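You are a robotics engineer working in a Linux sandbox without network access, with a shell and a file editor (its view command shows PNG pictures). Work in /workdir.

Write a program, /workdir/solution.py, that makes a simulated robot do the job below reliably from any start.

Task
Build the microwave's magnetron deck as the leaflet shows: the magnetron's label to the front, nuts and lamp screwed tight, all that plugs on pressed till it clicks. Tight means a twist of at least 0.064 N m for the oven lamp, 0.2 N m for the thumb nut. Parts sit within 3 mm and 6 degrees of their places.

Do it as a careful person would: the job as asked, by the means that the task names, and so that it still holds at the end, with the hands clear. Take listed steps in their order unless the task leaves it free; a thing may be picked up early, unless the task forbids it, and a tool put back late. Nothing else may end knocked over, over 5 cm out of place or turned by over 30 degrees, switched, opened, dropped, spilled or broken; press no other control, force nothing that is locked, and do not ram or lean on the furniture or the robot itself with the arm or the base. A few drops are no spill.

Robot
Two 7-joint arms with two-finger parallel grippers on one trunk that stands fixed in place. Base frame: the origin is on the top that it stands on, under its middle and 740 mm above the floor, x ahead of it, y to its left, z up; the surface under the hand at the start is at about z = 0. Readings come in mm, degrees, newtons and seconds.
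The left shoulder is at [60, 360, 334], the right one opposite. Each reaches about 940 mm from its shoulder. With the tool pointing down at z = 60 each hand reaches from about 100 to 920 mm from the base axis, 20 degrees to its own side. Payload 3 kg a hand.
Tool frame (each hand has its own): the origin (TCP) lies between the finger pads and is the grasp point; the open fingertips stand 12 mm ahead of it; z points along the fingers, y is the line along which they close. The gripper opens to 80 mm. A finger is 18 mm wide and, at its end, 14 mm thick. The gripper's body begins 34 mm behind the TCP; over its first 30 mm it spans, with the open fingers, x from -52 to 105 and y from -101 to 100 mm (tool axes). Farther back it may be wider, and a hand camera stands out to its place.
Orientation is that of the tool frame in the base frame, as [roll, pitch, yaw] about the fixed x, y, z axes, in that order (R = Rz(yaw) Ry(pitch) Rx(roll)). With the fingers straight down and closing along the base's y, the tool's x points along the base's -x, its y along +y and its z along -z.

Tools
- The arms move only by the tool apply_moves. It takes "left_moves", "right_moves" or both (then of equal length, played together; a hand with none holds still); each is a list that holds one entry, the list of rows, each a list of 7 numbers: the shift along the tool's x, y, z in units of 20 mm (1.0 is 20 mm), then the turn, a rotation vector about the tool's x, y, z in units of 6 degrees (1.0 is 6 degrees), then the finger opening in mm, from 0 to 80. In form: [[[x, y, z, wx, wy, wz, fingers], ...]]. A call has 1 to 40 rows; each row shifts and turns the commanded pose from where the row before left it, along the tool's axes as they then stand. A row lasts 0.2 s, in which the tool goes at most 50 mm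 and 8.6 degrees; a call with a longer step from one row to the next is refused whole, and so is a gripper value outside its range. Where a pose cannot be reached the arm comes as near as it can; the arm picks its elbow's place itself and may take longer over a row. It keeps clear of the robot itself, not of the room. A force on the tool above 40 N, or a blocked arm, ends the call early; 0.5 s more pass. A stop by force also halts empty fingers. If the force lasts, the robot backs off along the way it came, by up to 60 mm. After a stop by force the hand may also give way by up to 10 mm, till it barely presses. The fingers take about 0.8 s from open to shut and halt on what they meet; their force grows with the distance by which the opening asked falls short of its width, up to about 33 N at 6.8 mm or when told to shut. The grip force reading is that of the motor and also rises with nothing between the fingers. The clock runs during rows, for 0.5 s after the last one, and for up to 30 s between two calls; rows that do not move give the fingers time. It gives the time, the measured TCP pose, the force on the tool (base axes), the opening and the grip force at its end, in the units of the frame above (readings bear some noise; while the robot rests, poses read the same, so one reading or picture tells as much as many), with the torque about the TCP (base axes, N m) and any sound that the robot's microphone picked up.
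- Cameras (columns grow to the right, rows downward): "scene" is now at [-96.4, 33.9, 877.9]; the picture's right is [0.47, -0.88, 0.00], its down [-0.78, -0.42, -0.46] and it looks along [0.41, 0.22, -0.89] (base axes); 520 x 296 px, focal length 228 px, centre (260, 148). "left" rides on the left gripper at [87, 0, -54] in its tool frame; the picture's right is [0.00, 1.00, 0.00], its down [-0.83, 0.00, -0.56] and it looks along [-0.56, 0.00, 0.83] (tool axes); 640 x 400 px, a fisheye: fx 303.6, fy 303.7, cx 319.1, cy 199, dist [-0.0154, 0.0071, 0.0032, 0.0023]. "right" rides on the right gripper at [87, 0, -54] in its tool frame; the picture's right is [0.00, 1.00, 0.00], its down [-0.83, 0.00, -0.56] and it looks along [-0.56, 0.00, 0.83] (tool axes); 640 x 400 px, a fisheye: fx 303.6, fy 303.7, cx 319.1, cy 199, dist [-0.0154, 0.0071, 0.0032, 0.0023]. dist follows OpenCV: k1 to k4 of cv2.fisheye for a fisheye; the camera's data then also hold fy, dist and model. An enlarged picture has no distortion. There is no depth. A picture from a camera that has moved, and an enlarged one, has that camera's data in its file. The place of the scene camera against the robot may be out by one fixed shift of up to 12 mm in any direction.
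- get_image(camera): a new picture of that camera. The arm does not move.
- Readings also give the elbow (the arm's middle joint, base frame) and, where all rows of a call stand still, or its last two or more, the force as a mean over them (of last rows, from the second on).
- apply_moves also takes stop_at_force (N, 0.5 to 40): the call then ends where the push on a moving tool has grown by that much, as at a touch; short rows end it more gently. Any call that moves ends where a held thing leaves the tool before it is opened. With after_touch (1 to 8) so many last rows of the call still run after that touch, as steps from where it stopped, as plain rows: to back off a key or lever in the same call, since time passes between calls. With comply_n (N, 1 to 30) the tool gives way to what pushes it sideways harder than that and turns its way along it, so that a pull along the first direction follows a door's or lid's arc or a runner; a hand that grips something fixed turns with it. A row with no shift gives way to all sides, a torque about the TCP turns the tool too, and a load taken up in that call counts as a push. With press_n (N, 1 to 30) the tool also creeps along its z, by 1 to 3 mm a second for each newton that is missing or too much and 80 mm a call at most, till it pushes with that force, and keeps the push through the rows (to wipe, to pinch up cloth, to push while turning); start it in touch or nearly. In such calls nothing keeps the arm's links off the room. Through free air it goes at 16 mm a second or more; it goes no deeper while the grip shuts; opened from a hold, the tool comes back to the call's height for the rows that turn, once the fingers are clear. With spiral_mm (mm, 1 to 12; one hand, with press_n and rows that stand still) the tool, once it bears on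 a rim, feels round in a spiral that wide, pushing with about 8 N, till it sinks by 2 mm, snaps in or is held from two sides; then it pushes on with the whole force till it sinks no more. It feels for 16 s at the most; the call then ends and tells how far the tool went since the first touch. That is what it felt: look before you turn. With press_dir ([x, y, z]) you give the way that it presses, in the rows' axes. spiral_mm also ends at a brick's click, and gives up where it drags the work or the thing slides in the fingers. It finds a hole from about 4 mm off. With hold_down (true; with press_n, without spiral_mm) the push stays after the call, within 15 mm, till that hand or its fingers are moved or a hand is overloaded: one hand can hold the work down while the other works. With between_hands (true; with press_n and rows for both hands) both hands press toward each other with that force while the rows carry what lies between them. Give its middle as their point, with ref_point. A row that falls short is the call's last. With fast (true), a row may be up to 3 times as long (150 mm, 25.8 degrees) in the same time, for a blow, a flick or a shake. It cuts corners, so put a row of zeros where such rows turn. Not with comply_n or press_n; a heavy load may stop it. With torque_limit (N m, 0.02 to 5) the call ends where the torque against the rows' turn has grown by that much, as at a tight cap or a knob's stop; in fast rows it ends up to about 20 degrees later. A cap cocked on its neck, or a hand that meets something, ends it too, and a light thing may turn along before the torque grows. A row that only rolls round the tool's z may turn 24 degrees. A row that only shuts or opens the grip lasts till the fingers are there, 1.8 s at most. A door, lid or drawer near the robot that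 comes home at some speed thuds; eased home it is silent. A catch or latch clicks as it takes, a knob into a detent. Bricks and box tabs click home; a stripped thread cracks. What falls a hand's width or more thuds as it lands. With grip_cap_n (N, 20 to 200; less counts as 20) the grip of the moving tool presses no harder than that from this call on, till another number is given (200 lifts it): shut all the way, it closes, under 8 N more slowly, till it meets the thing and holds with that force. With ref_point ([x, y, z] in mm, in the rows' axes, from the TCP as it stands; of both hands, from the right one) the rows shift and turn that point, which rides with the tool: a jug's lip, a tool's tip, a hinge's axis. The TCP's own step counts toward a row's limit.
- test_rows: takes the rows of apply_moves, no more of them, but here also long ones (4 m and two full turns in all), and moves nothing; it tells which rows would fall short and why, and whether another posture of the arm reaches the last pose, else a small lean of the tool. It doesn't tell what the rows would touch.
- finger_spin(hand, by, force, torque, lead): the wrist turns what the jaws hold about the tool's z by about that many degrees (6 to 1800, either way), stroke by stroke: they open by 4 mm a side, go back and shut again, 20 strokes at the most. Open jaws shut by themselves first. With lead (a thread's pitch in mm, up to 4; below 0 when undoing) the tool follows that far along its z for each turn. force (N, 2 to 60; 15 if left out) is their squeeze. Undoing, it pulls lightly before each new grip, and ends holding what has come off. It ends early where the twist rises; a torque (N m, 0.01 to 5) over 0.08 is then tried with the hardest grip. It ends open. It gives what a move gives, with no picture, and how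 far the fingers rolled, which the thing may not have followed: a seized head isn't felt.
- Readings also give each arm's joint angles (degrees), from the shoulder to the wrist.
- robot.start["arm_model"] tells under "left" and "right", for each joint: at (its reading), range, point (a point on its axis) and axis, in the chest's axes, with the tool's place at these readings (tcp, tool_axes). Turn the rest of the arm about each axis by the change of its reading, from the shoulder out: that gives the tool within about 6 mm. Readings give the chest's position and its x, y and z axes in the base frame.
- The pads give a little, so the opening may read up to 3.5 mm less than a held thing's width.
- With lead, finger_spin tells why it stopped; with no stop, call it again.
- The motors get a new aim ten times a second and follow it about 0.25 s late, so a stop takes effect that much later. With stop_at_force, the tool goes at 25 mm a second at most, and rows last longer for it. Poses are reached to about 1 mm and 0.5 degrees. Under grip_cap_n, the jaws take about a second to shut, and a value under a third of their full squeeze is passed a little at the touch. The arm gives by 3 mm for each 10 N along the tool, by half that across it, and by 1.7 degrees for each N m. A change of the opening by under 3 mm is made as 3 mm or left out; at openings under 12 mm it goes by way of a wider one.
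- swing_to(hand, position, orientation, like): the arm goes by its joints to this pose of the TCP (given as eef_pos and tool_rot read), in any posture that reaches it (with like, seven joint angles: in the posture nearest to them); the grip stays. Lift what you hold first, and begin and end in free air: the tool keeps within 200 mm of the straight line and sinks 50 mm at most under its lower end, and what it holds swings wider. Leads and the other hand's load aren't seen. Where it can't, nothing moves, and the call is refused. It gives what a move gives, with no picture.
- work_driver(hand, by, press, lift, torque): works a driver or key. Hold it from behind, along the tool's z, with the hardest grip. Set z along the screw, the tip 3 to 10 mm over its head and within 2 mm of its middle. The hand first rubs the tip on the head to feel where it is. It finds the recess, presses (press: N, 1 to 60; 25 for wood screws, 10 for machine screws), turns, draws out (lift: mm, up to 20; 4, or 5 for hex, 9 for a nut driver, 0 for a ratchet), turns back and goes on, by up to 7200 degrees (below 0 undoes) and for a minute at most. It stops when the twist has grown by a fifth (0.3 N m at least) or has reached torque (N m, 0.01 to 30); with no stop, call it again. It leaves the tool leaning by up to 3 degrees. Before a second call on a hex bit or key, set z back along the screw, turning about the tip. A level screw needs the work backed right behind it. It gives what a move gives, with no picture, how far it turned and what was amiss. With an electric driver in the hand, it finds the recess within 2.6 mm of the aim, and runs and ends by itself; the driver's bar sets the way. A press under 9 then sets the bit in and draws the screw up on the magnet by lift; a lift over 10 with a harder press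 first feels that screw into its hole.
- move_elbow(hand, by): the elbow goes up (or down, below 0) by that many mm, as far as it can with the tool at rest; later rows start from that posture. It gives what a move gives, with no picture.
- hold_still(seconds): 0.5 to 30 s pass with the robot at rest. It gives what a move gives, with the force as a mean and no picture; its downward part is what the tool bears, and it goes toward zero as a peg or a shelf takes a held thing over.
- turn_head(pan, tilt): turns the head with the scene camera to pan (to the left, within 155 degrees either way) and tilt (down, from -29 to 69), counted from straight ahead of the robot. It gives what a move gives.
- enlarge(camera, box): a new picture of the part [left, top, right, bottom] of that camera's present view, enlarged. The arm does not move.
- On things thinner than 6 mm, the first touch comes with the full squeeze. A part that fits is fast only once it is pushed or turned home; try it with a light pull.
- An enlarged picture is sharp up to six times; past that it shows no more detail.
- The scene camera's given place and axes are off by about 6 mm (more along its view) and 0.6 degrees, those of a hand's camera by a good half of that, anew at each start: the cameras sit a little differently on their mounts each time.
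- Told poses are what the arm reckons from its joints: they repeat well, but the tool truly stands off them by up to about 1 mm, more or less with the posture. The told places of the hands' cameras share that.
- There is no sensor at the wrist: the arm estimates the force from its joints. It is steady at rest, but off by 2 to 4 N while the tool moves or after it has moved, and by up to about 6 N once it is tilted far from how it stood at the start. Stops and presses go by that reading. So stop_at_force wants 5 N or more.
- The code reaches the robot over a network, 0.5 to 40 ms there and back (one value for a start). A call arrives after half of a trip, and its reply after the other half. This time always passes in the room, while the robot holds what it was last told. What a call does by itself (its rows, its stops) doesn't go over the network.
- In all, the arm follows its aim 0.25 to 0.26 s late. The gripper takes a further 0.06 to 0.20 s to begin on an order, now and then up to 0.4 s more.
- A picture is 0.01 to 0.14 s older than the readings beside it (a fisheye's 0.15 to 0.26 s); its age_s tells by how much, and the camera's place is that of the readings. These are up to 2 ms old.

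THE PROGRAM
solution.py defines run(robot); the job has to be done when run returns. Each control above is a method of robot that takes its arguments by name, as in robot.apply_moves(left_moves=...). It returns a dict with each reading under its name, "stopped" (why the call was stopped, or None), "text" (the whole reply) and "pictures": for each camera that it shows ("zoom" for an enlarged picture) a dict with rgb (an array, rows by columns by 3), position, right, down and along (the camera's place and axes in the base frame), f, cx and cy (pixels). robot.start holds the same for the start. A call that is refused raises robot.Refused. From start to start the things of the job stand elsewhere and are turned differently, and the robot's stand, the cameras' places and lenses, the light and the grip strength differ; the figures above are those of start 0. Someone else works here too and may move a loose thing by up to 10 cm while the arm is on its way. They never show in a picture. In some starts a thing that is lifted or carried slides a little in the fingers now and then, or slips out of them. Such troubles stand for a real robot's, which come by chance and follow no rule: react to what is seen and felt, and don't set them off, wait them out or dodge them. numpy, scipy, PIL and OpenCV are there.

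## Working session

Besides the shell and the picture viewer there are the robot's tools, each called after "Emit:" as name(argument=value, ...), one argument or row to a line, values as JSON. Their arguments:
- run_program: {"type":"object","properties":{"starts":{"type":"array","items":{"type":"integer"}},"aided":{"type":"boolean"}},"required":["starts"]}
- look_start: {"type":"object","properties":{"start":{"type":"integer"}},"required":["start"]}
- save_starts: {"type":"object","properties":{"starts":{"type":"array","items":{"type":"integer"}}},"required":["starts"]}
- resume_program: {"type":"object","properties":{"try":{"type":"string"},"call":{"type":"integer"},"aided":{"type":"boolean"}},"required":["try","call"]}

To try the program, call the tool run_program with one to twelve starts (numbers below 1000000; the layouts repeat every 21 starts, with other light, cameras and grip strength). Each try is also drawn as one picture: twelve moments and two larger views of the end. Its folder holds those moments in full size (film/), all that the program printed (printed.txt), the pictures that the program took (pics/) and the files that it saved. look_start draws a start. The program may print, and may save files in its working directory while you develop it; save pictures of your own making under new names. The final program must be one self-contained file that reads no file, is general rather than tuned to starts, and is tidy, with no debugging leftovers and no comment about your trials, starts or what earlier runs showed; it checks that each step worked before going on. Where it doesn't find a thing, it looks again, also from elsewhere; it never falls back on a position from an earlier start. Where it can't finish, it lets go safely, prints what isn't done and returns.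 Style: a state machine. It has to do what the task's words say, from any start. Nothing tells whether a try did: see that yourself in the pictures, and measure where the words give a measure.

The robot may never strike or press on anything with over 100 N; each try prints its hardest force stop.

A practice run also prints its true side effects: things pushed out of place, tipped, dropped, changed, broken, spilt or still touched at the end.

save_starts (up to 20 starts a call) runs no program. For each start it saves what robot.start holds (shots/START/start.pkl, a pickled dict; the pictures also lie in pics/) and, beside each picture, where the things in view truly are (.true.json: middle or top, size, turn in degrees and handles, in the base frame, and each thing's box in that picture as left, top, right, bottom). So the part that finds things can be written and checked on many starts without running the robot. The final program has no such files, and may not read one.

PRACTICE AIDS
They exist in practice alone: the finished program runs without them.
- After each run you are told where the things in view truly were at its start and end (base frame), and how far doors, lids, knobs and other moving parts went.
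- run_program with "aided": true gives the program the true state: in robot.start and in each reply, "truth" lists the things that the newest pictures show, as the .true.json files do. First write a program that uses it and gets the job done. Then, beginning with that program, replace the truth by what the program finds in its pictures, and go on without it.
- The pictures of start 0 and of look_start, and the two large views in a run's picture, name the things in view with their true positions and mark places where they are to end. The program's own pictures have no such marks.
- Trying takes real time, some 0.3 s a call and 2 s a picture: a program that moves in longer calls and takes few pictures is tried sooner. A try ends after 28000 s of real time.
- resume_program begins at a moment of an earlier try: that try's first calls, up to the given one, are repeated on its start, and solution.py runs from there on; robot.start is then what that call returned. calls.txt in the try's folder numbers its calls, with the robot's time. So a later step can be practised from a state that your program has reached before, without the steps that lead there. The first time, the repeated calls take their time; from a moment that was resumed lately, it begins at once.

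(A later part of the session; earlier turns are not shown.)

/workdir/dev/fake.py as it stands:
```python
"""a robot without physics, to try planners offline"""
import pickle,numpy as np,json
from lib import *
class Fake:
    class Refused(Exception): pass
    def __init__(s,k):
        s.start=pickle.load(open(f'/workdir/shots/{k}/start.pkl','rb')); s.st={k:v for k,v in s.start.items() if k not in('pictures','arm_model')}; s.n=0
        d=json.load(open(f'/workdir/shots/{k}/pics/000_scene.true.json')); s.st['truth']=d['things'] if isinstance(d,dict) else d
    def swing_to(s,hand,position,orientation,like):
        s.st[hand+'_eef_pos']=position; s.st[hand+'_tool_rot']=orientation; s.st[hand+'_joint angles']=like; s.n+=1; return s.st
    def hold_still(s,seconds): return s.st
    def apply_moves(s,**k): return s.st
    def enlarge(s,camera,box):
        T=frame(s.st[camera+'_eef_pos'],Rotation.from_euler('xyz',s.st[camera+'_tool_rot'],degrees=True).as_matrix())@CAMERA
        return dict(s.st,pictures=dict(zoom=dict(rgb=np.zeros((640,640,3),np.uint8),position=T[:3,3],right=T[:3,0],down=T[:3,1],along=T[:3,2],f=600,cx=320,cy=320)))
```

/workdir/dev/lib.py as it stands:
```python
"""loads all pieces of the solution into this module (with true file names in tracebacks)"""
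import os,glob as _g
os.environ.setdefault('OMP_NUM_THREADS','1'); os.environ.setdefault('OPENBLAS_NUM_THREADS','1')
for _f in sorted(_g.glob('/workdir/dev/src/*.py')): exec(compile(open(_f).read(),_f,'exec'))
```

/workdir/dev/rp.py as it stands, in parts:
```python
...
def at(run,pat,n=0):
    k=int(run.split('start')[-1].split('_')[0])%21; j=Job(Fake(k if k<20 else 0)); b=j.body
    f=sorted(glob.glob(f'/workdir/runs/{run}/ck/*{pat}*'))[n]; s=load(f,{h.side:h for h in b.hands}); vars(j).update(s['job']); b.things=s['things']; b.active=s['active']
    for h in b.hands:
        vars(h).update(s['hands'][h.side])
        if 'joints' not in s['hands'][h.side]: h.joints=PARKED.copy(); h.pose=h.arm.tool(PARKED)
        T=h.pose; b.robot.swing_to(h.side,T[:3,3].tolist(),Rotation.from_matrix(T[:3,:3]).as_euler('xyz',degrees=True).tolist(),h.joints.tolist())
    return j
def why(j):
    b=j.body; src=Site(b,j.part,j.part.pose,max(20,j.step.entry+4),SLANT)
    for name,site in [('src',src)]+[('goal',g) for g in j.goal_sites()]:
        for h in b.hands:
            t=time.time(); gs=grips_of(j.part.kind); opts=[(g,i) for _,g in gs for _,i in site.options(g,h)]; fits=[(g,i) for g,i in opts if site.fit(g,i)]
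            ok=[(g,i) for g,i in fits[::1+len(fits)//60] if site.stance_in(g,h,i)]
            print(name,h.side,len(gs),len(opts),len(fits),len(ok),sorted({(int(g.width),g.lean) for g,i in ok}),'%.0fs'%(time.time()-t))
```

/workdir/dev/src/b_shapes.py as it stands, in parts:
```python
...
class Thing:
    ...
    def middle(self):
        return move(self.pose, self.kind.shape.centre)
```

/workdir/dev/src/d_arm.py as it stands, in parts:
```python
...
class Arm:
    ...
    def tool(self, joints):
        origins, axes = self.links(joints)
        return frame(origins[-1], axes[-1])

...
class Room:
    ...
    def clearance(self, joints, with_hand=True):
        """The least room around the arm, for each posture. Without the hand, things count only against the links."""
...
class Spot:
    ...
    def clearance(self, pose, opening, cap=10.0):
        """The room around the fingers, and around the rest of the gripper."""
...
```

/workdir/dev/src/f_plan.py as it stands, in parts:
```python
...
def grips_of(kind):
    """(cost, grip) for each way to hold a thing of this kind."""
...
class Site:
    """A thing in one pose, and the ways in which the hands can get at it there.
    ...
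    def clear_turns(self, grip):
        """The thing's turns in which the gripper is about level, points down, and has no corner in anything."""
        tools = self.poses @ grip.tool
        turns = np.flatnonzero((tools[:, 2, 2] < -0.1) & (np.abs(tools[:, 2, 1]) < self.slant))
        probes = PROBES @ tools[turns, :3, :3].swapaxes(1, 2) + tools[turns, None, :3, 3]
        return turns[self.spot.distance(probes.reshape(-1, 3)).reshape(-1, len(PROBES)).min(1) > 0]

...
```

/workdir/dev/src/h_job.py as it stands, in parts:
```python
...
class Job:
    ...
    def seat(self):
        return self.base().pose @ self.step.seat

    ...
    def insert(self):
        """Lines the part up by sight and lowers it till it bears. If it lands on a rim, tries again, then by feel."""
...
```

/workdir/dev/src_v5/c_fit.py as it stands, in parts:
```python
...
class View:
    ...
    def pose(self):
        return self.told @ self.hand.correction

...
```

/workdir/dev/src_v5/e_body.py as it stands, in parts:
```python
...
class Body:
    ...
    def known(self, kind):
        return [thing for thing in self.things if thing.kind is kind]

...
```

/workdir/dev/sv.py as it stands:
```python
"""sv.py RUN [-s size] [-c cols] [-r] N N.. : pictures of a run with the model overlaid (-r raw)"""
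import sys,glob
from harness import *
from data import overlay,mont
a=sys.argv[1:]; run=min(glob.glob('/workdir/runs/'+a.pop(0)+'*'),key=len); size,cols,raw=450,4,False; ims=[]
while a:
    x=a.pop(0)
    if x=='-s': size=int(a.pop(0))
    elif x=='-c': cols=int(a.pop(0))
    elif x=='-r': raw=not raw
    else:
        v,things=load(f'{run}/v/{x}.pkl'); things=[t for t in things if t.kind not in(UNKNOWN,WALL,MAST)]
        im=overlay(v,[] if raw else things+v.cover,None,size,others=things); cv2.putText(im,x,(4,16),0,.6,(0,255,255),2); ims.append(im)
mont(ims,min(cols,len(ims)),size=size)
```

View /tmp/m1.png

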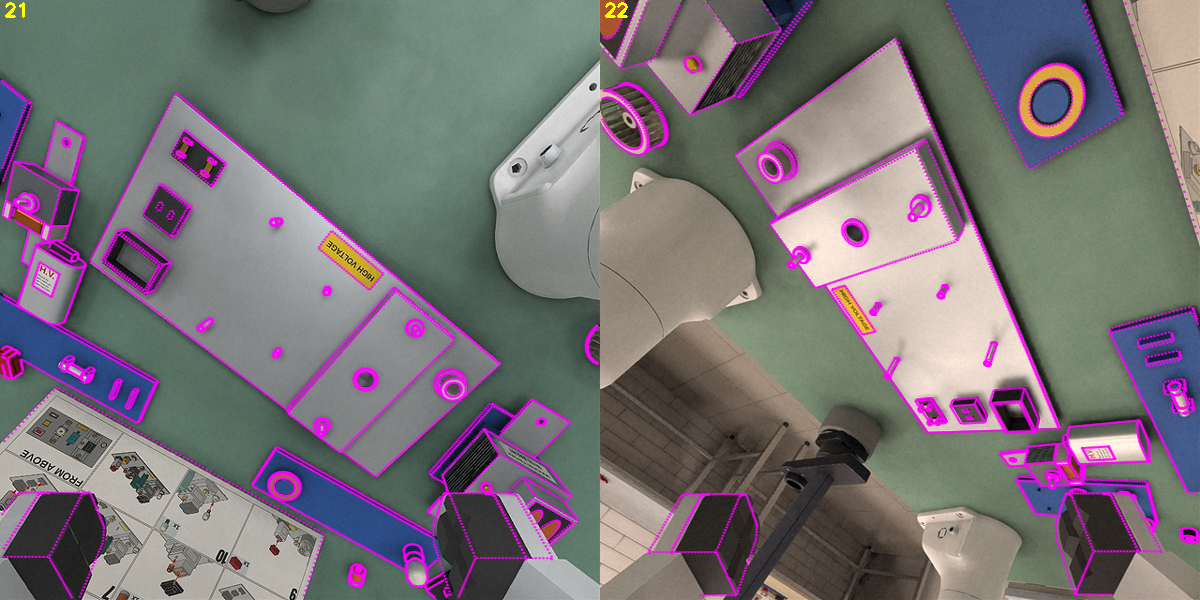

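```bash
cd /workdir/dev; cat > /tmp/t3.py <<'EOF'
import sys; sys.path.insert(0,'/workdir/dev')
from rp import *
j=at('028_start35','plan_336.70'); print(j.seat()[:3,3].round(), [(t.kind.name,t.middle.round()) for t in j.body.things if t.kind in TRAYS or t.kind is LEAFLET]); why(j)
for h in j.body.hands: h.arm.leeway=15
why(j)
j=at('028_start39','plan_1891.60'); print([(t.kind.name,t.pose[:3,3].round(),t.pose[:2,0].round(3)) for t in j.body.things if t.kind in (WALL,LEAFLET)]); why(j)
EOF
timeout 500 python3 /tmp/t3.py | cut -c1-250; python3 sv.py 028_start39 -s 500 -c 3 122 124 125
```

```text
[282. 193.  36.] [('leaflet', array([580.,  99., 132.])), ('lamp tray', array([428., 289.,  11.])), ('fuse tray', array([ 427., -130.,   10.])), ('nut tray', array([ 265., -316.,    7.])), ('magnetron stand', array([263., 407.,  16.]))]
src left 148 622 11 11 [(41, -150), (41, -32), (41, -7), (41, 7), (41, 32), (41, 150)] 4s
src right 148 622 11 11 [(41, -150), (41, -32), (41, -7), (41, 7), (41, 32), (41, 150)] 0s
goal left 148 2156 24 24 [(41, 0)] 13s
goal right 148 2154 24 24 [(41, 0)] 1s
goal left 148 10700 120 40 [(41, 0)] 64s
goal right 148 10693 120 40 [(41, 0)] 1s
src left 148 622 11 11 [(41, -150), (41, -32), (41, -7), (41, 7), (41, 32), (41, 150)] 4s
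src right 148 622 11 11 [(41, -150), (41, -32), (41, -7), (41, 7), (41, 32), (41, 150)] 0s
goal left 148 2156 24 24 [(41, 0)] 13s
goal right 148 2154 24 24 [(41, 0)] 1s
goal left 148 10700 120 40 [(41, 0)] 60s
goal right 148 10693 120 40 [(41, 0)] 1s
[('leaflet', array([531., 250.,   0.]), array([-0., -1.])), ('wall', array([738., 250.,   0.]), array([-0., -1.]))]
src left 171 0 0 0 [] 0s
src right 171 0 0 0 [] 0s
goal left 171 1686 289 38 [(19, -68), (19, -51), (19, -45), (19, -39), (19, -32), (19, -24), (19, -18), (19, -13), (19, -7), (19, 7), (19, 13), (19, 18), (19, 32), (19, 39), (19, 45), (19, 51), (19, 68), (19, 80)] 16s
goal right 171 1629 289 38 [(19, -68), (19, -51), (19, -45), (19, -39), (19, -32), (19, -24), (19, -18), (19, -13), (19, -7), (19, 0), (19, 7), (19, 13), (19, 18), (19, 32), (19, 39), (19, 45), (19, 51), (19, 80)] 1s
goal left 171 8472 1433 36 [(19, -68), (19, -51), (19, -45), (19, -39), (19, -32), (19, -18), (19, -13), (19, -7), (19, 7), (19, 13), (19, 18), (19, 24), (19, 32), (19, 39), (19, 45), (19, 51), (19, 58), (19, 68), (19, 80)] 72s
goal right 171 8162 1433 45 [(19, -68), (19, -51), (19, -45), (19, -39), (19, -32), (19, -24), (19, -18), (19, -13), (19, -7), (19, 0), (19, 7), (19, 13), (19, 18), (19, 24), (19, 32), (19, 39), (19, 45), (19, 51), (19, 58), (19, 68), (19, 80)] 2s
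```

View /tmp/m.png

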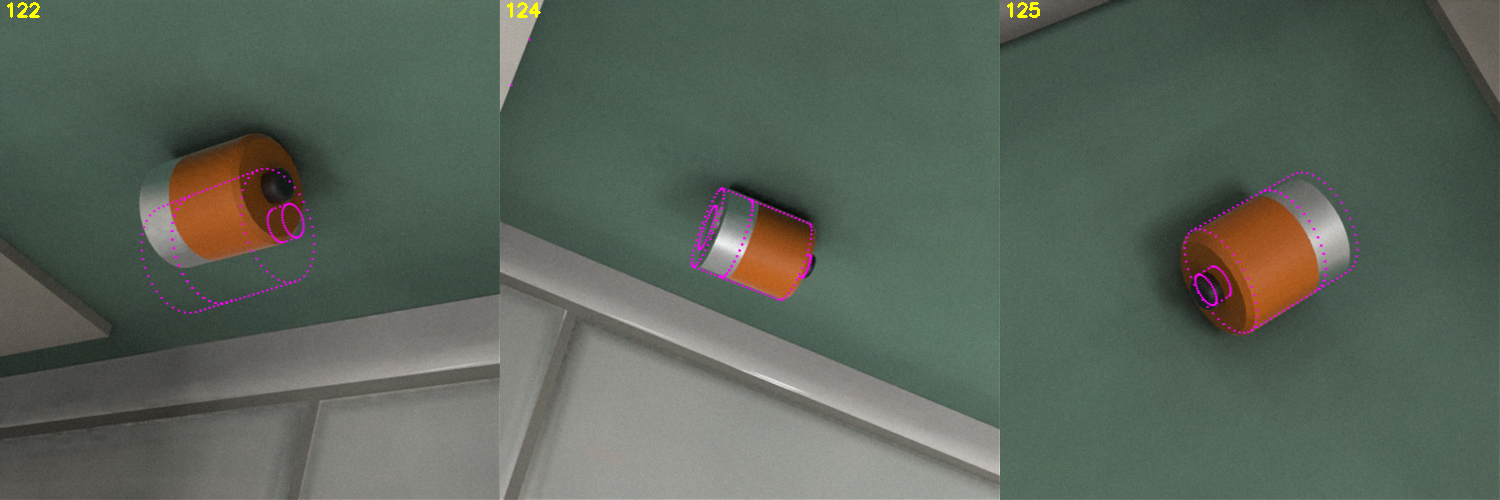

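```bash
cd /workdir/dev; cat > /tmp/t3.py <<'EOF'
import sys; sys.path.insert(0,'/workdir/dev')
from rp import *
j=at('028_start35','plan_336.70'); b=j.body; print(j.part.pose.round(2)[:3], b.known(LEAFLET)[0].pose[:3,3].round(), b.known(DECK)[0].pose[:3,3].round())
src=Site(b,j.part,j.part.pose,20,SLANT); print(len(src.poses))
for c,g in grips_of(GASKET):
    if g.lean in (0,7,180):
        ts=src.clear_turns(g); r=[(round(src.spot.clearance(src.poses[i]@g.tool,46.5)[0],1),round(src.spot.clearance(src.poses[i]@g.tool,46.5)[1],1)) for i in ts]
        print(g.lean,g.tool[:3,3].round(1),len(ts),sorted(r,key=lambda e:-min(e))[:3])
EOF
timeout 500 python3 /tmp/t3.py | cut -c1-200 | sed 's/np.float[0-9]*//g'; python3 sv.py 028_start35 -s 500 -c 3 37 38
```

```text
[[  1.     0.01   0.   427.47]
 [ -0.01   1.    -0.   219.85]
 [ -0.     0.     1.    16.79]] [480.  99.   0.] [284.  84.  -0.]
48
0 [0.  0.  4.7] 9 [((1.2), (1.3)), ((1.2), (1.3)), ((0.8), (1.3))]
7 [0.2 0.  4.7] 12 [((0.3), (-0.1)), ((0.8), (-0.1)), ((-1.2), (3.8))]
180 [0.  0.  0.7] 9 [((0.4), (0.6)), ((0.4), (0.7)), ((0.4), (0.6))]
0 [0.  0.  7.7] 10 [((-2.2), (10.0)), ((-2.2), (-2.7)), ((-5.1), (-0.7))]
7 [0.6 0.  7.7] 12 [((0.8), (1.6)), ((0.7), (1.6)), ((-2.5), (5.6))]
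180 [ 0.   0.  -2.3] 11 [((1.2), (1.0)), ((1.2), (1.0)), ((0.8), (1.1))]
0 [ 0.   0.  10.7] 10 [((-2.2), (-1.2)), ((-2.2), (10.0)), ((-3.9), (0.8))]
7 [ 1.   0.  10.6] 14 [((1.0), (3.4)), ((0.8), (3.3)), ((1.2), (-0.1))]
180 [ 0.   0.  -5.3] 10 [((-2.2), (-1.9)), ((-2.2), (10.0)), ((-5.1), (10.0))]
0 [ 0.   0.  13.7] 11 [((1.3), (0.5)), ((0.8), (0.5)), ((1.3), (0.5))]
7 [ 1.3  0.  13.6] 14 [((1.4), (4.7)), ((1.2), (1.1)), ((0.9), (1.1))]
180 [ 0.   0.  -8.3] 14 [((0.8), (-0.2)), ((1.3), (-0.2)), ((0.8), (-0.2))]
```

View /tmp/m.png

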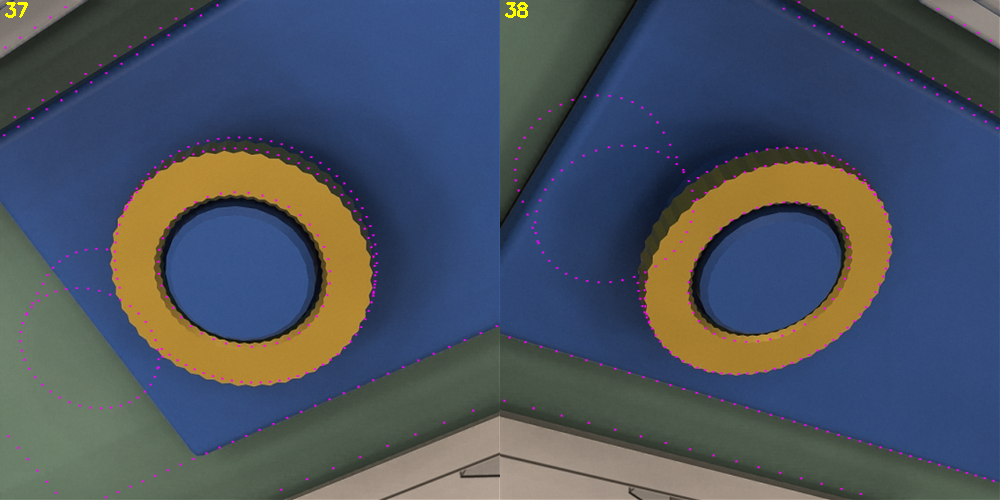

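```bash
cd /workdir/dev; wc -l src/*.py; cat src/h_job.py
```

```text
   265 src/a_geom.py
   210 src/b_shapes.py
   212 src/c_fit.py
   284 src/c_search.py
   275 src/d_arm.py
   291 src/e_body.py
   301 src/f_plan.py
    42 src/g_steps.py
   676 src/h_job.py
  2556 total
# ---------------------------------------------------------------------------
# The job, as a state machine: each state returns the next
# ---------------------------------------------------------------------------

SURVEY_SPOTS = ((470, 700), (170, 700), (470, 380), (190, 380), (190, 70), (470, 70), (470, -240), (190, -240),
                (170, -560), (470, -560))
PARTS = {MAGNETRON: 1, MOTOR: 1, DUCT: 1, LID: 1, WHEEL: 1, CAPACITOR: 1, RELAY: 1, GASKET: 1, BOOT: 1, LAMP: 1,
         CUTOUT: 1, FUSE: 1, NUT: 4, GROMMET: 2}
TOUCH = 8.0
SWAYS = ((4.0, 6.0), (3.0, 4.0), (2.0, 2.5))
FIRM = 4
MOST_MISSES = 5
MOST_SETBACKS = 14


def from_above(slant, avoided=()):
    """Rates directions to look from: best at this slant, and well away from those already used."""
    return lambda direction: (abs(angle(direction, Z) - slant) / 13
                              + sum(max(0, 55 - angle(direction, used)) / 10 for used in avoided))


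def around(centre, radius):
    return centre + radius * np.vstack([X, -X, Y, -Y, Z, -Z])


def corners_of(thing):
    return move(thing.pose, thing.kind.shape.corners)


class Job:
    """`source` and `goal` are the stances in which the part is taken up and put down; `direct` tells that the goal is
    its seat, and `target` is where the hand has seen that seat."""

    def __init__(self, robot):
        self.body = Body(robot)
        self.steps = leaflet_steps()
        self.step = self.part = self.hand = self.grip = self.source = self.goal = self.target = None
        self.direct, self.astray = True, False
        self.views, self.tried, self.refuted = [], [], []
        self.home = self.sway = self.stroke = None
        self.setbacks = self.misses = self.rounds = 0

    def run(self):
        state = self.rise
        while state:
            try:
                state = state()
            except Setback as setback:
                state = self.after(setback)

    def after(self, setback):
        """The state that follows a setback."""
        print('SETBACK', setback)  # dev
        self.setbacks += 1
        if self.grip:
            self.tried.append((self.grip, self.hand))
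        if self.setbacks <= MOST_SETBACKS:
            return self.recover
        print(f'Giving up: {setback}')
        return self.give_up

    # -- What is where

    def others(self, *left_out):
        return [thing for thing in self.body.things if thing not in left_out and thing.kind is not UNKNOWN]

    def fitted(self):
        return [step.part for step in self.steps if step.part]

    def loose(self, kind):
        return [thing for thing in self.body.known(kind) if thing not in self.fitted()]

    def base(self):
        return self.body.known(self.step.base)[0]

    def seat(self):
        return self.base().pose @ self.step.seat

    def shift_deck(self, change):
        """Notes that the deck, with all that is on it, has moved."""
        on_seat = [part for part in self.loose(self.step.kind) if gap(part.pose, self.seat())[0] < 15]
        for thing in [*self.body.known(DECK), *self.fitted(), *on_seat]:
            thing.pose = change @ thing.pose

    def look_round(self, points, distance, count, slant=35, border=0):
        """Pictures of the points from several sides, and from yet others after each setback."""
        views = []
        used = [DIRECTIONS[k] for k in self.body.random.integers(len(DIRECTIONS), size=min(self.setbacks, 2))]
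        for _ in range(count):
            views.append(self.body.look(points, distance, from_above(slant, used), border=border))
            used.append(views[-1].pose[:3, 3] - points.mean(0))
        return views

    def take_stock(self, views, kinds):
        """Adds the things of these kinds that are missing and show in the views."""
        body = self.body

        def allowed(place):
            return body.on_table(place) and sum(np.linalg.norm((place - spot)[:2]) < 25 for spot in self.refuted) < 2

        for kind in kinds:
            missing = PARTS.get(kind, 1) - len(body.known(kind))
            if missing > 0:
                body.things += [thing for _, thing in detect(kind, views, self.others(), allowed, missing)]

    def sight_part(self):
        """Takes a picture of the loose part and sets its pose by that and the earlier ones."""
        part, others = self.part, self.others(self.part)
        view = self.body.picture(self.hand, corners_of(part), 0.3, slop=0.1)
        alone, sightings = refine(part, [view], others, narrowing(3.5, 0.9), (3, 3, 1), 0.5)
        print('  part %.2f share %.2f' % (agreement(sightings), sightings[0].share), end='')  # dev
        if sightings[0].share > 0.25:
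            if agreement(sightings) < 0.25:
                raise Setback(f'the {part.kind.name} is not where it was')
            for earlier in self.views:
                earlier.slop = max(earlier.slop, 0.4 if earlier.hand is view.hand else 3.0)
            self.views.append(view)
            found, _ = refine(alone, self.views, others, narrowing(3.5, 0.7), 1.5, 2)
            print('', (found.middle - part.middle).round(1), np.round(part.kind.misfit(found.pose, part.pose), 1), end='')  # dev
            part.pose = part.kind.nearest(found.pose, part.pose)
        print()  # dev

    def sight_load(self, view):
        """Finds how the part lies in the fingers; it may have slid down or swung between them."""
        hand, fits = self.hand, []
        down = unit(-hand.pose[2, :3] * [1, 0, 1])
        for slide, swing in [(0, 0), *itertools.product((0, 4, 8), (-18, -6, 6, 18)), (4, 0), (8, 0), (-4, 0)]:
            path = [frame(slide * down) @ turn(Y, swing), Play((1.0, 0.4, 0.7), (1.5, 5, 1.5)), hand.hold]
            held = Sighting(view, hand.load.kind.shape, [inv(view.pose) @ view.cover[0].pose, *path], (), view.cover[1])
            agreed = adjust([held], narrowing(2.5, 0.6))
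            fits.append((0.85 * agreed - 0.08 if fits else agreed, product(path)))
        agreed, hold = max(fits, key=lambda fit: fit[0])
        print('  in hand %.2f (%.2f, next %.2f)' % (agreed, fits[0][0], max(f[0] for f in fits[1:])), (hold @ inv(hand.hold))[:3, 3].round(1), rotvec(hold @ inv(hand.hold)).round(1), end='')  # dev
        if agreed > 0.2:
            hand.hold, hand.load.pose = hold, hand.pose @ hold

    def sight_seat(self):
        """The seat's pose by the pictures in `views`, or None if its base is in view but not where it was."""
        base = self.base()
        others, fits = self.others(base, *[hand.load for hand in self.body.hands]), []
        for reach, offset in [(2.5, 0 * X), (7, 0 * X), *[(2.5, 3 * side * axis) for side in BOTH for axis in (X, Y)]]:
            guess = Thing(base.kind, frame(offset) @ base.pose)
            yaw = reach / 12 if base.kind is DECK else 1.5
            fits.append(refine(guess, self.views, others, narrowing(reach, 0.6), (reach / 2, reach / 2, 0.8), (0.2, 0.2, yaw)))
        found, sightings = max(fits, key=lambda fit: agreement(fit[1]) * (1 if fit is fits[0] else 0.9))
        print('  base %.2f %.2f w%d' % (agreement(fits[0][1]), max(agreement(f[1]) for f in fits[1:]), sum(s.weights.sum() for s in fits[0][1])), ((found.pose @ self.step.seat)[:3, 3] - self.seat()[:3, 3]).round(1), rotvec(found.pose @ inv(base.pose)).round(2))  # dev
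        if sum(sighting.weights.sum() for sighting in fits[0][1]) < 20:
            return self.seat()
        return found.pose @ self.step.seat if agreement(sightings) > 0.2 else None

    def sight_target(self):
        """Takes a picture of the seat and of the part, and sets `target` by it."""
        hand, kind = self.hand, self.step.kind
        points = np.vstack([corners_of(self.part), corners_of(Thing(kind, self.target)), around(self.target[:3, 3], 25)])
        self.views.append(self.body.picture(hand, points, 0.1, slop=0.1))
        if hand.load:
            self.sight_load(self.views[-1])
        seat = self.sight_seat()
        if seat is None:
            self.astray = True
            raise Setback(f'the {self.step.base.name} is not where it was')
        self.target = kind.nearest(seat, self.target)

    def close_in(self, stance, sight):
        """Takes the hand along the stance's way. Before and after, `sight` looks and gives the pose to make for."""
        tool = sight()
        self.body.feel(self.hand, *[offset @ tool for offset in stance.way[1:]])
        return sight()

    def height(self):
        """How far the part in the hand is over its seat."""
        return float(self.part.pose[2, 3] - self.target[2, 3])

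    def no_way(self, aim):
        """The setback for a plan that was not found; the next may go nearer to the robot itself."""
        for hand in self.body.hands:
            hand.arm.leeway = min(hand.arm.leeway + 5, 15)
        return Setback(f'there is no way to {aim}')

    def penalty(self, grip, hand):
        """Grips like those that have been tried on this part come later."""
        return sum(2 + 3 * (grip is old) for old, user in self.tried if user is hand and abs(grip.lean - old.lean) < 15)

    # -- States: getting to know the table

    def rise(self):
        """Lifts both hands over everything that may stand on the table."""
        body = self.body
        for hand in body.hands:
            x, _, z = hand.pose[:3, 3]
            body.glide(hand, shift(z=420 - z) @ hand.pose, shift(min(0, 480 - x), 0, 430 - z) @ hand.pose)
        body.things = [Thing(MAST, np.eye(4)), Thing(UNKNOWN, np.eye(4)), Thing(WALL, shift(680) @ turn(Z, -90)),
                       *[Thing(LEAFLET, shift(470, y) @ turn(Z, -90)) for y in (-100, 300)]]
        return self.survey

    def survey(self):
        """Looks over the table, sets the cameras right by the deck, and finds all things."""
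        body = self.body
        views = [body.look(grid(3, 63) + [x, y, 5], 500, from_above(0)) for x, y in SURVEY_SPOTS]
        fingers = []
        for hand in body.hands:
            if all(view.hand is not hand for view in views):
                views.append(body.look(grid(3, 63) + [300, 0, 5], 500, from_above(0), [hand]))
            tips = move(hand.pose, list(itertools.product((-9, 9), (-55, 55), (-6, 12))))
            fingers.append(body.picture(hand, tips, 0.03))
            hand.mat = np.median([mat for view in views if view.hand is hand
                                  for mat in [mat_colour(view.rgb)] if mat is not None], axis=0)
        known = body.known(MAST)
        found = guesses(DECK, [Evidence(view, DECK, known) for view in views], lambda place: 50 < place[0] < 520)
        if not found:
            raise Setback('the deck is not to be seen')
        overhead = best_views(found[0][1], views, known, 4)
        deck, _ = calibrate(fingers + overhead, found[0][1], known, narrowing(20, 4))
        close = []
        for hand in body.hands[::1 if body.active is body.hands[0] else -1]:
            used = []
            for x in (-110, 110, 0):
                points = move(deck.pose, grid(1, 100) + [x, 0, 45])
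                close.append(body.look(points, 340, from_above(35, used), [hand]))
                used.append(close[-1].pose[:3, 3] - points.mean(0))
        for reaches in (narrowing(9, 3), narrowing(2.5, 0.7)):
            deck, agreed = calibrate(fingers + overhead + close, deck, known, reaches)
        if agreed < 0.35:
            raise Setback('the deck is not made out')
        _, leaflet = find_leaflet(views, known + [deck], deck)
        body.things = known + [deck, leaflet, Thing(WALL, leaflet.pose @ shift(y=207))]
        views += close
        body.things += find_trays(views, self.others(), body.on_table)
        self.take_stock(views, PARTS)
        body.things += [Thing(STAND, frame(part.pose[:3, 3] * [1, 1, 0]) @ align(X, part.pose[:3, 0] * [1, 1, 0])) for part in body.known(MAGNETRON)
                        if part.pose[2, 2] > 0.99 and part.pose[2, 3] > 27]
        self.take_stock(views, [STAND])
        self.home, self.step = deck.middle, self.steps[0]
        return self.make_room

    def make_room(self):
        """Pulls the deck a little way off by one of its studs, if the front nut or the lamp is close to the arm's foot."""
        body, deck = self.body, self.body.known(DECK)[0]
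        things = [thing for thing in body.things if thing.kind in PARTS or thing.kind in TRAYS]
        pull = best_pull(deck, self.home, [(-110, -75, 0), (-190, -50, 0)], things)
        print('  pull', pull.round(), deck.middle.round())  # dev
        if not pull.any() or self.setbacks > 2:
            return self.settle
        stud = Thing(STUD, frame(move(deck.pose, (-18, 45, 12))) @ align(Y, pull))
        plan = best_grip([Site(body, stud, stud.pose, 20), Site(body, stud, frame(pull) @ stud.pose, 20, gone=deck)],
                         body.hands, self.penalty)
        if plan is None:
            return self.settle
        self.grip, (self.goal, _) = plan[1]
        self.hand = hand = self.goal.hand
        self.astray, tool = True, stud.pose @ self.grip.tool
        body.travel(hand, self.goal.joints)
        body.open_to(hand, self.goal.opening)
        body.feel(hand, *[offset @ tool for offset in self.goal.way[1:]], tool)
        body.ensure_reach(hand, frame(pull * 1.25) @ tool)
        body.open_to(hand, 0, grip_cap_n=200)
        print('  stud', hand.side, self.grip.lean, hand.opening, end='')  # dev
        start = hand.pose[:3, 3]
        for _ in range(2):
            left = start + pull - hand.pose[:3, 3]
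            if body.glide(hand, frame(left) @ hand.pose, step=2)['stopped']:
                break
            print('', (hand.pose[:3, 3] - start).round(1), hand.force.round(), end='')  # dev
        body.glide(hand, frame(-unit(pull) * min(9, np.linalg.norm(hand.force[:2]) / 3)) @ hand.pose, step=2)
        print('', (hand.pose[:3, 3] - start).round(1), hand.force.round())  # dev
        moved = frame((hand.pose[:3, 3] - start) * [1, 1, 0])
        self.shift_deck(moved)
        hand.trail = [moved @ pose for pose in hand.trail]
        self.let_go()
        self.setbacks += 1
        return self.recover

    def settle(self):
        """Forgets the setbacks of the step that is done."""
        self.setbacks, self.rounds, self.grip, self.tried, self.refuted = 0, 0, None, [], []
        for hand in self.body.hands:
            hand.arm.shunned, hand.arm.leeway = [], 0.0
        return self.choose

    def choose(self):
        """Turns to the first step that is not done, and to the nearest part for it."""
        self.step = next((step for step in self.steps if not step.part), None)
        if self.step is None:
            return self.finish
        parts = self.loose(self.step.kind)
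        if not parts:
            return self.search
        self.part = min(parts, key=lambda part: np.linalg.norm(part.middle - self.seat()[:3, 3]))
< truncated lines 300-390 >
...and, *[offset @ tool for offset in stance.way[1:]], tool)
        body.ensure_reach(hand, frame(self.stroke) @ tool)
        hand.trail.append(hand.pose)
        body.glide(hand, frame(self.stroke) @ tool, step=5, stop_at_force=9)
        self.part.pose = frame((hand.pose - tool)[:3, 3] * [0.9, 0.9, 0]) @ self.part.pose
        print('  pushed', (hand.pose - tool)[:3, 3].round(1), hand.force.round())  # dev
        body.back_out(hand)
        self.setbacks += 1
        return self.study if self.setbacks <= MOST_SETBACKS else self.give_up

    def pick(self):
        """Goes down round the part with open fingers, grips it and lifts it."""
        body, hand, part, stance = self.body, self.hand, self.part, self.source
        body.travel(hand, stance.joints)
        body.open_to(hand, stance.opening)
        part.pose = part.kind.nearest(part.pose, stance.at)

        def sight():
            self.sight_part()
            return part.pose @ self.grip.tool

        tool = self.close_in(stance, sight)
        body.feel(hand, stance.way[-1] @ tool, tool)
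        body.open_to(hand, 0, grip_cap_n=part.kind.squeeze)
        print('  gripped %.1f of %.1f' % (hand.opening, self.grip.width), np.round(gap(hand.pose, tool), 1))  # dev
        if abs(hand.opening + 1.5 - self.grip.width) > 4.5:
            raise Setback(f'the fingers missed the {part.kind.name}')
        hold = inv(hand.pose) @ part.pose
        seated = hold @ self.grip.tool
        hand.load, hand.hold = part, shift(y=-seated[1, 3]) @ align(seated[:3, 1], Y) @ hold
        if body.glide(hand, hand.trail[-1], step=5, stop_at_force=20)['stopped']:
            hand.load, self.step.fast = None, self.step.clicks
            raise Setback(f'the {part.kind.name} does not come free')
        hand.trail.pop()
        self.misses = 0
        return self.carry if self.direct else self.set_down

    def replan(self):
        """Chooses anew where to take the part, as it now lies in the fingers."""
        body, hand = self.body, self.hand
        body.back_out(hand)
        goals = list(self.goal_sites())
        grips = [Grip(inv(hand.hold) @ shift(z=-back), hand.opening + 1, self.grip.lean) for back in (0, 3)]
        for self.grip, goal in itertools.product(grips, goals):
            plan = goal.stance(self.grip, hand) if self.misses < MOST_MISSES else None
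            if plan:
                break
        self.direct = plan is not None
        plan = plan or stopover(body, self.part, goal, lambda site: site.stance(self.grip, hand))
        if plan is None:
            raise self.no_way(f'put the {self.part.kind.name} down')
        self.goal = plan[1]
        return self.carry if self.direct else self.set_down

    def carry(self):
        """Brings the part over its seat."""
        body, hand, stance = self.body, self.hand, self.goal
        body.travel(hand, stance.joints)
        self.views, self.target = [], self.step.kind.nearest(self.seat(), stance.at)
        self.sight_target()
        slid, swung = gap(inv(hand.hold), self.grip.tool)
        if slid > 4.5 or swung > 8:
            return self.replan
        raised = frame(Z * (stance.at[2, 3] - self.seat()[2, 3]))
        body.feel(hand, *[offset @ raised @ self.target @ inv(hand.hold) for offset in stance.way[1:]])
        return self.insert

    def insert(self):
        """Lines the part up by sight and lowers it till it bears. If it lands on a rim, tries again, then by feel."""
        body, hand, step = self.body, self.hand, self.step
        self.sight_target()
        tool = self.target @ inv(hand.hold)
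        over = shift(z=step.entry + 6) @ tool
        body.ensure_reach(hand, over, shift(z=step.bearing) @ tool)
        body.feel(hand, shift(z=step.entry + 3) @ tool)
        hand.trail[-1] = over
        body.clicked = False
        print('  off', (hand.pose[:3, 3] - tool[:3, 3]).round(1), rotvec(hand.pose @ inv(tool)).round(1), end='')  # dev
        body.glide(hand, shift(z=min(step.bearing - 3, 0)) @ tool, step=1.2, stop_at_force=TOUCH)
        print('  down to %.1f' % self.height(), hand.force.round(1))  # dev
        rim = (step.entry + step.bearing) / 2
        if self.height() > rim and not body.clicked:
            body.press(hand, 16 if self.misses else 12, 4)
            print('  straight to %.1f' % self.height(), (hand.pose[:3, 3] - tool[:3, 3]).round(1), hand.force.round(1))  # dev
        if self.height() > rim and not body.clicked and self.misses > 1:
            body.press(hand, 12, 3, spiral_mm=3)
            print('  spiral to %.1f' % self.height(), (hand.pose[:3, 3] - tool[:3, 3]).round(1), hand.force.round(1))  # dev
        return self.press if self.height() <= rim or body.clicked else self.retry

    def retry(self):
        """Lifts the part off its seat for another try."""
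        self.misses += 1
        self.body.glide(self.hand, self.hand.trail.pop(), step=3)
        if self.misses >= MOST_MISSES:
            raise Setback(f'the {self.step.kind.name} does not go in')
        return self.insert

    def press(self):
        """Pushes the part home: till it clicks, if it is one that does."""
        body, step = self.body, self.step
        if step.clicks:
            for force in (20, 30):
                if not body.clicked:
                    body.press(self.hand, force, 8)
                    print('  pressed to %.1f' % self.height(), self.hand.force.round(1), body.clicked)  # dev
            step.fast = body.clicked
            if not step.fast and self.misses < MOST_MISSES - 1:
                return self.retry
        elif self.height() > step.bearing + 0.5:
            body.press(self.hand, 12, 6)
            print('  pressed to %.1f' % self.height(), self.hand.force.round(1), body.clicked)  # dev
        self.let_go()
        return self.check

    def set_down(self):
        """Lays the part on the table."""
        body, hand, stance = self.body, self.hand, self.goal
        body.travel(hand, stance.joints)
        self.sight_load(body.picture(hand, corners_of(self.part), 0.2))
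        tool = stance.at @ inv(hand.hold)
        body.feel(hand, *[offset @ tool for offset in stance.way[1:]])
        hand.trail.append(hand.pose)
        body.glide(hand, shift(z=-2) @ tool, step=1.5, stop_at_force=6)
        self.let_go()
        body.back_out(hand)
        self.setbacks += 1
        return self.study if self.setbacks <= MOST_SETBACKS else self.give_up

    def let_go(self):
        """Opens the fingers and lifts them off the part."""
        body, hand = self.body, self.hand
        hand.load = None
        body.open_to(hand, self.goal.opening)
        body.glide(hand, frame(Z * (hand.trail.pop() - hand.pose)[2, 3]) @ hand.pose, step=5)

    def screw(self):
        """Puts open fingers round the part that is to be screwed down."""
        body, step = self.body, self.step
        for self.sway, notch in itertools.product(SWAYS, (15, 3)):
            site = Site(body, self.part, self.seat(), step.entry + 6, notch=notch, sway=self.sway)
            plan = best_grip([site], body.hands, self.penalty)
            if plan:
                break
        else:
            raise self.no_way(f'turn the {step.kind.name}')
        self.grip, (self.goal,) = plan[1]
        self.hand = hand = self.goal.hand
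        print('  sway %.1f' % plan[0], hand.side, 'lean', self.grip.lean, self.sway, 'open', self.goal.opening, 'way', len(self.goal.way), 'z %.1f' % self.grip.tool[2, 3])  # dev
        body.travel(hand, self.goal.joints)
        body.open_to(hand, self.goal.opening)
        self.views, self.target = [], self.goal.at

        def sight():
            self.sight_target()
            return self.target @ self.grip.tool

        tool = self.close_in(self.goal, sight)
        body.feel(hand, self.goal.way[-1] @ tool, tool)
        body.ensure_reach(hand, *site.swayed(tool))
        return self.roll

    def roll(self):
        """Runs the part down its thread, and well past the turns that it takes."""
        body, hand, step = self.body, self.hand, self.step
        reach = self.sway[0]
        laps = int(360 * (1.6 * max(self.height(), 0) / step.lead + 3.5) / (11 * reach - 7))
        for bout in np.array_split(range(laps), 1 + laps // 30):
            body.open_to(hand, 0, grip_cap_n=20)
            if abs(hand.opening + 1.5 - self.grip.width) > 3:
                raise Setback(f'the fingers missed the {step.kind.name}')
            side, tool = unit(hand.pose[:3, 1] * [1, 1, 0]), self.target @ self.grip.tool
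            print('  centre %.1f %.1f' % ((hand.pose - tool)[:3, 3] @ side, hand.opening), end='')  # dev
            self.target = frame(side * ((hand.pose - tool)[:3, 3] @ side)) @ self.target
            body.open_to(hand, self.grip.width + 2.2)
            body.roll(hand, self.target @ self.grip.tool, reach, len(bout))
        self.part.pose = self.target
        return self.tighten

    def tighten(self):
        """Twists the part in short strokes till most of them end on the torque, and then on till the pads slide."""
        body, hand, step = self.body, self.hand, self.step
        axis, tool, stroke = frame(self.target[:3, 3]), self.target @ self.grip.tool, 2 * self.sway[1]
        arc = [axis @ turn(Z, degrees) @ inv(axis) @ tool for degrees in np.linspace(stroke / 2, -stroke / 2, 4)]
        body.open_to(hand, min(self.goal.opening, self.grip.width + 7))
        self.rounds += 1
        firmness = 0
        for _ in range(int(8 + 90 / stroke)):
            firmness = max(0, firmness + (1 if body.twist(hand, arc, step.kind.squeeze, torque_limit=0.2) else -1))
            print(firmness, end='')  # dev
            if firmness == FIRM:
                break
        print(' held')  # dev
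        if firmness < FIRM and self.rounds % 2:
            return self.roll
        for _ in range(int(2 + 60 / stroke)):
            body.twist(hand, arc, step.kind.squeeze)
        step.fast = firmness == FIRM or self.rounds >= 6
        self.tried.append((self.grip, hand))
        body.glide(hand, tool)
        self.let_go()
        return self.check

    def check(self):
        """Looks at the part from just above it and from free air."""
        body, hand, part = self.body, self.hand, self.part
        if self.step.fast:
            part.pose = self.target
        self.views = [body.picture(hand, corners_of(part), 0.4, slop=0.1)]
        body.back_out(hand)
        self.views.append(body.picture(hand, np.vstack([corners_of(part), around(part.middle, 40)]), 0.2, slop=0.1))
        found, sightings = refine(part, self.views, self.others(part), narrowing(3, 0.7), 2, 3)
        print('  check %.2f share %.2f' % (agreement(sightings), max(s.share for s in sightings)), end='')  # dev
        part.pose = found.pose
        state = agreement(sightings) > 0.25 and self.verdict()
        if not state:
            raise Setback(f'the {part.kind.name} does not sit right')
        return state

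    def verdict(self):
        """The next state if the views show the part on its seat, else None."""
        step, part = self.step, self.part
        seat = self.sight_seat() if gap(part.pose, self.seat())[0] < 30 else None
        if seat is None:
            return None
        offset = part.kind.nearest(inv(seat) @ part.pose, np.eye(4))
        print('  verdict', offset[:3, 3].round(1), rotvec(offset).round(1), step.fast)  # dev
        if step.twist and part.kind.same(offset, shift(z=np.clip(offset[2, 3], -2, step.bearing + 2)), 3, 10):
            if not step.fast or offset[2, 3] > (1.5 if self.rounds < 4 else 3):
                part.pose, step.fast = self.seat() @ shift(z=offset[2, 3]), False
                return self.screw if self.rounds < 9 else None
        elif step.clicks != step.fast or step.twist or not part.kind.same(offset, np.eye(4), *((3, 8) if step.fast else (2.5, 4.5))):
            return None
        flat = frame(offset[:3, 3] * [1, 1, 0]) @ turn(Z, rotvec(offset)[2])
        part.pose, step.part = self.seat() @ (np.eye(4) if step.fast else flat), part
        if step.base is DECK:
            self.shift_deck(frame((seat - self.seat())[:3, 3] * [0.4, 0.4, 0]))
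        return self.settle

    # -- States: setbacks, and the end

    def recover(self):
        """Gets the hands back to free air, and takes the step up again."""
        for hand in self.body.hands:
            if hand.trail and not hand.load and self.grip:
                self.body.open_to(hand, min(WIDE, max(hand.asked, self.grip.width + 6)))
            self.body.back_out(hand)
        if self.step is None:
            return self.finish if self.fitted() else self.survey
        if self.astray:
            return self.locate
        if any(hand.load for hand in self.body.hands):
            self.misses += 1
            return self.replan
        if self.part is None:
            return self.make_room
        return self.study if self.part in self.loose(self.step.kind) else self.search

    def locate(self):
        """Finds the deck anew, and with it all that is fitted."""
        deck, fits = self.body.known(DECK)[0], []
        views = self.look_round(corners_of(deck), 450, 2, 15, 0.2)
        others = self.others(deck, *self.fitted())
        found = guesses(DECK, [Evidence(view, DECK, others) for view in views], self.body.on_table)
        for guess in [deck] + [thing for _, thing in found[:3]]:
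            riders = [Thing(part.kind, guess.pose @ inv(deck.pose) @ part.pose) for part in self.fitted()]
            fits.append(refine(guess, views, others + riders, narrowing(15, 1.5), *DECK.slack))
        change = max(fits, key=lambda fit: agreement(fit[1]))[0].pose @ inv(deck.pose)
        print('  deck', [round(agreement(f[1]), 2) for f in fits], (move(change, deck.middle) - deck.middle).round(1), rotvec(change).round(2))  # dev
        self.shift_deck(change)
        self.astray = False
        return self.recover

    def finish(self):
        """Takes both hands away from the work."""
        for hand in self.body.hands[::1 if self.body.active is self.body.hands[0] else -1]:
            self.body.travel(hand, PARKED)
        return self.report

    def give_up(self):
        """Lowers what is held till it bears, lets go, and leaves."""
        body, hand = self.body, self.hand or self.body.active
        with contextlib.suppress(Setback):
            if hand.load:
                hand.trail.append(hand.pose)
                body.glide(hand, shift(z=-2 - hand.load.kind.shape.lowest(hand.load.pose)) @ hand.pose, step=5, stop_at_force=6)
                hand.load = None
        with contextlib.suppress(Setback):
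            body.open_to(hand, min(WIDE, hand.opening + 10))
            self.finish()
        return self.report

    def report(self):
        undone = [step.kind.name for step in self.steps if not step.part]
        print('Not done: ' + ', '.join(undone) if undone else 'The magnetron deck is built.')


def run(robot):
    Job(robot).run()
```

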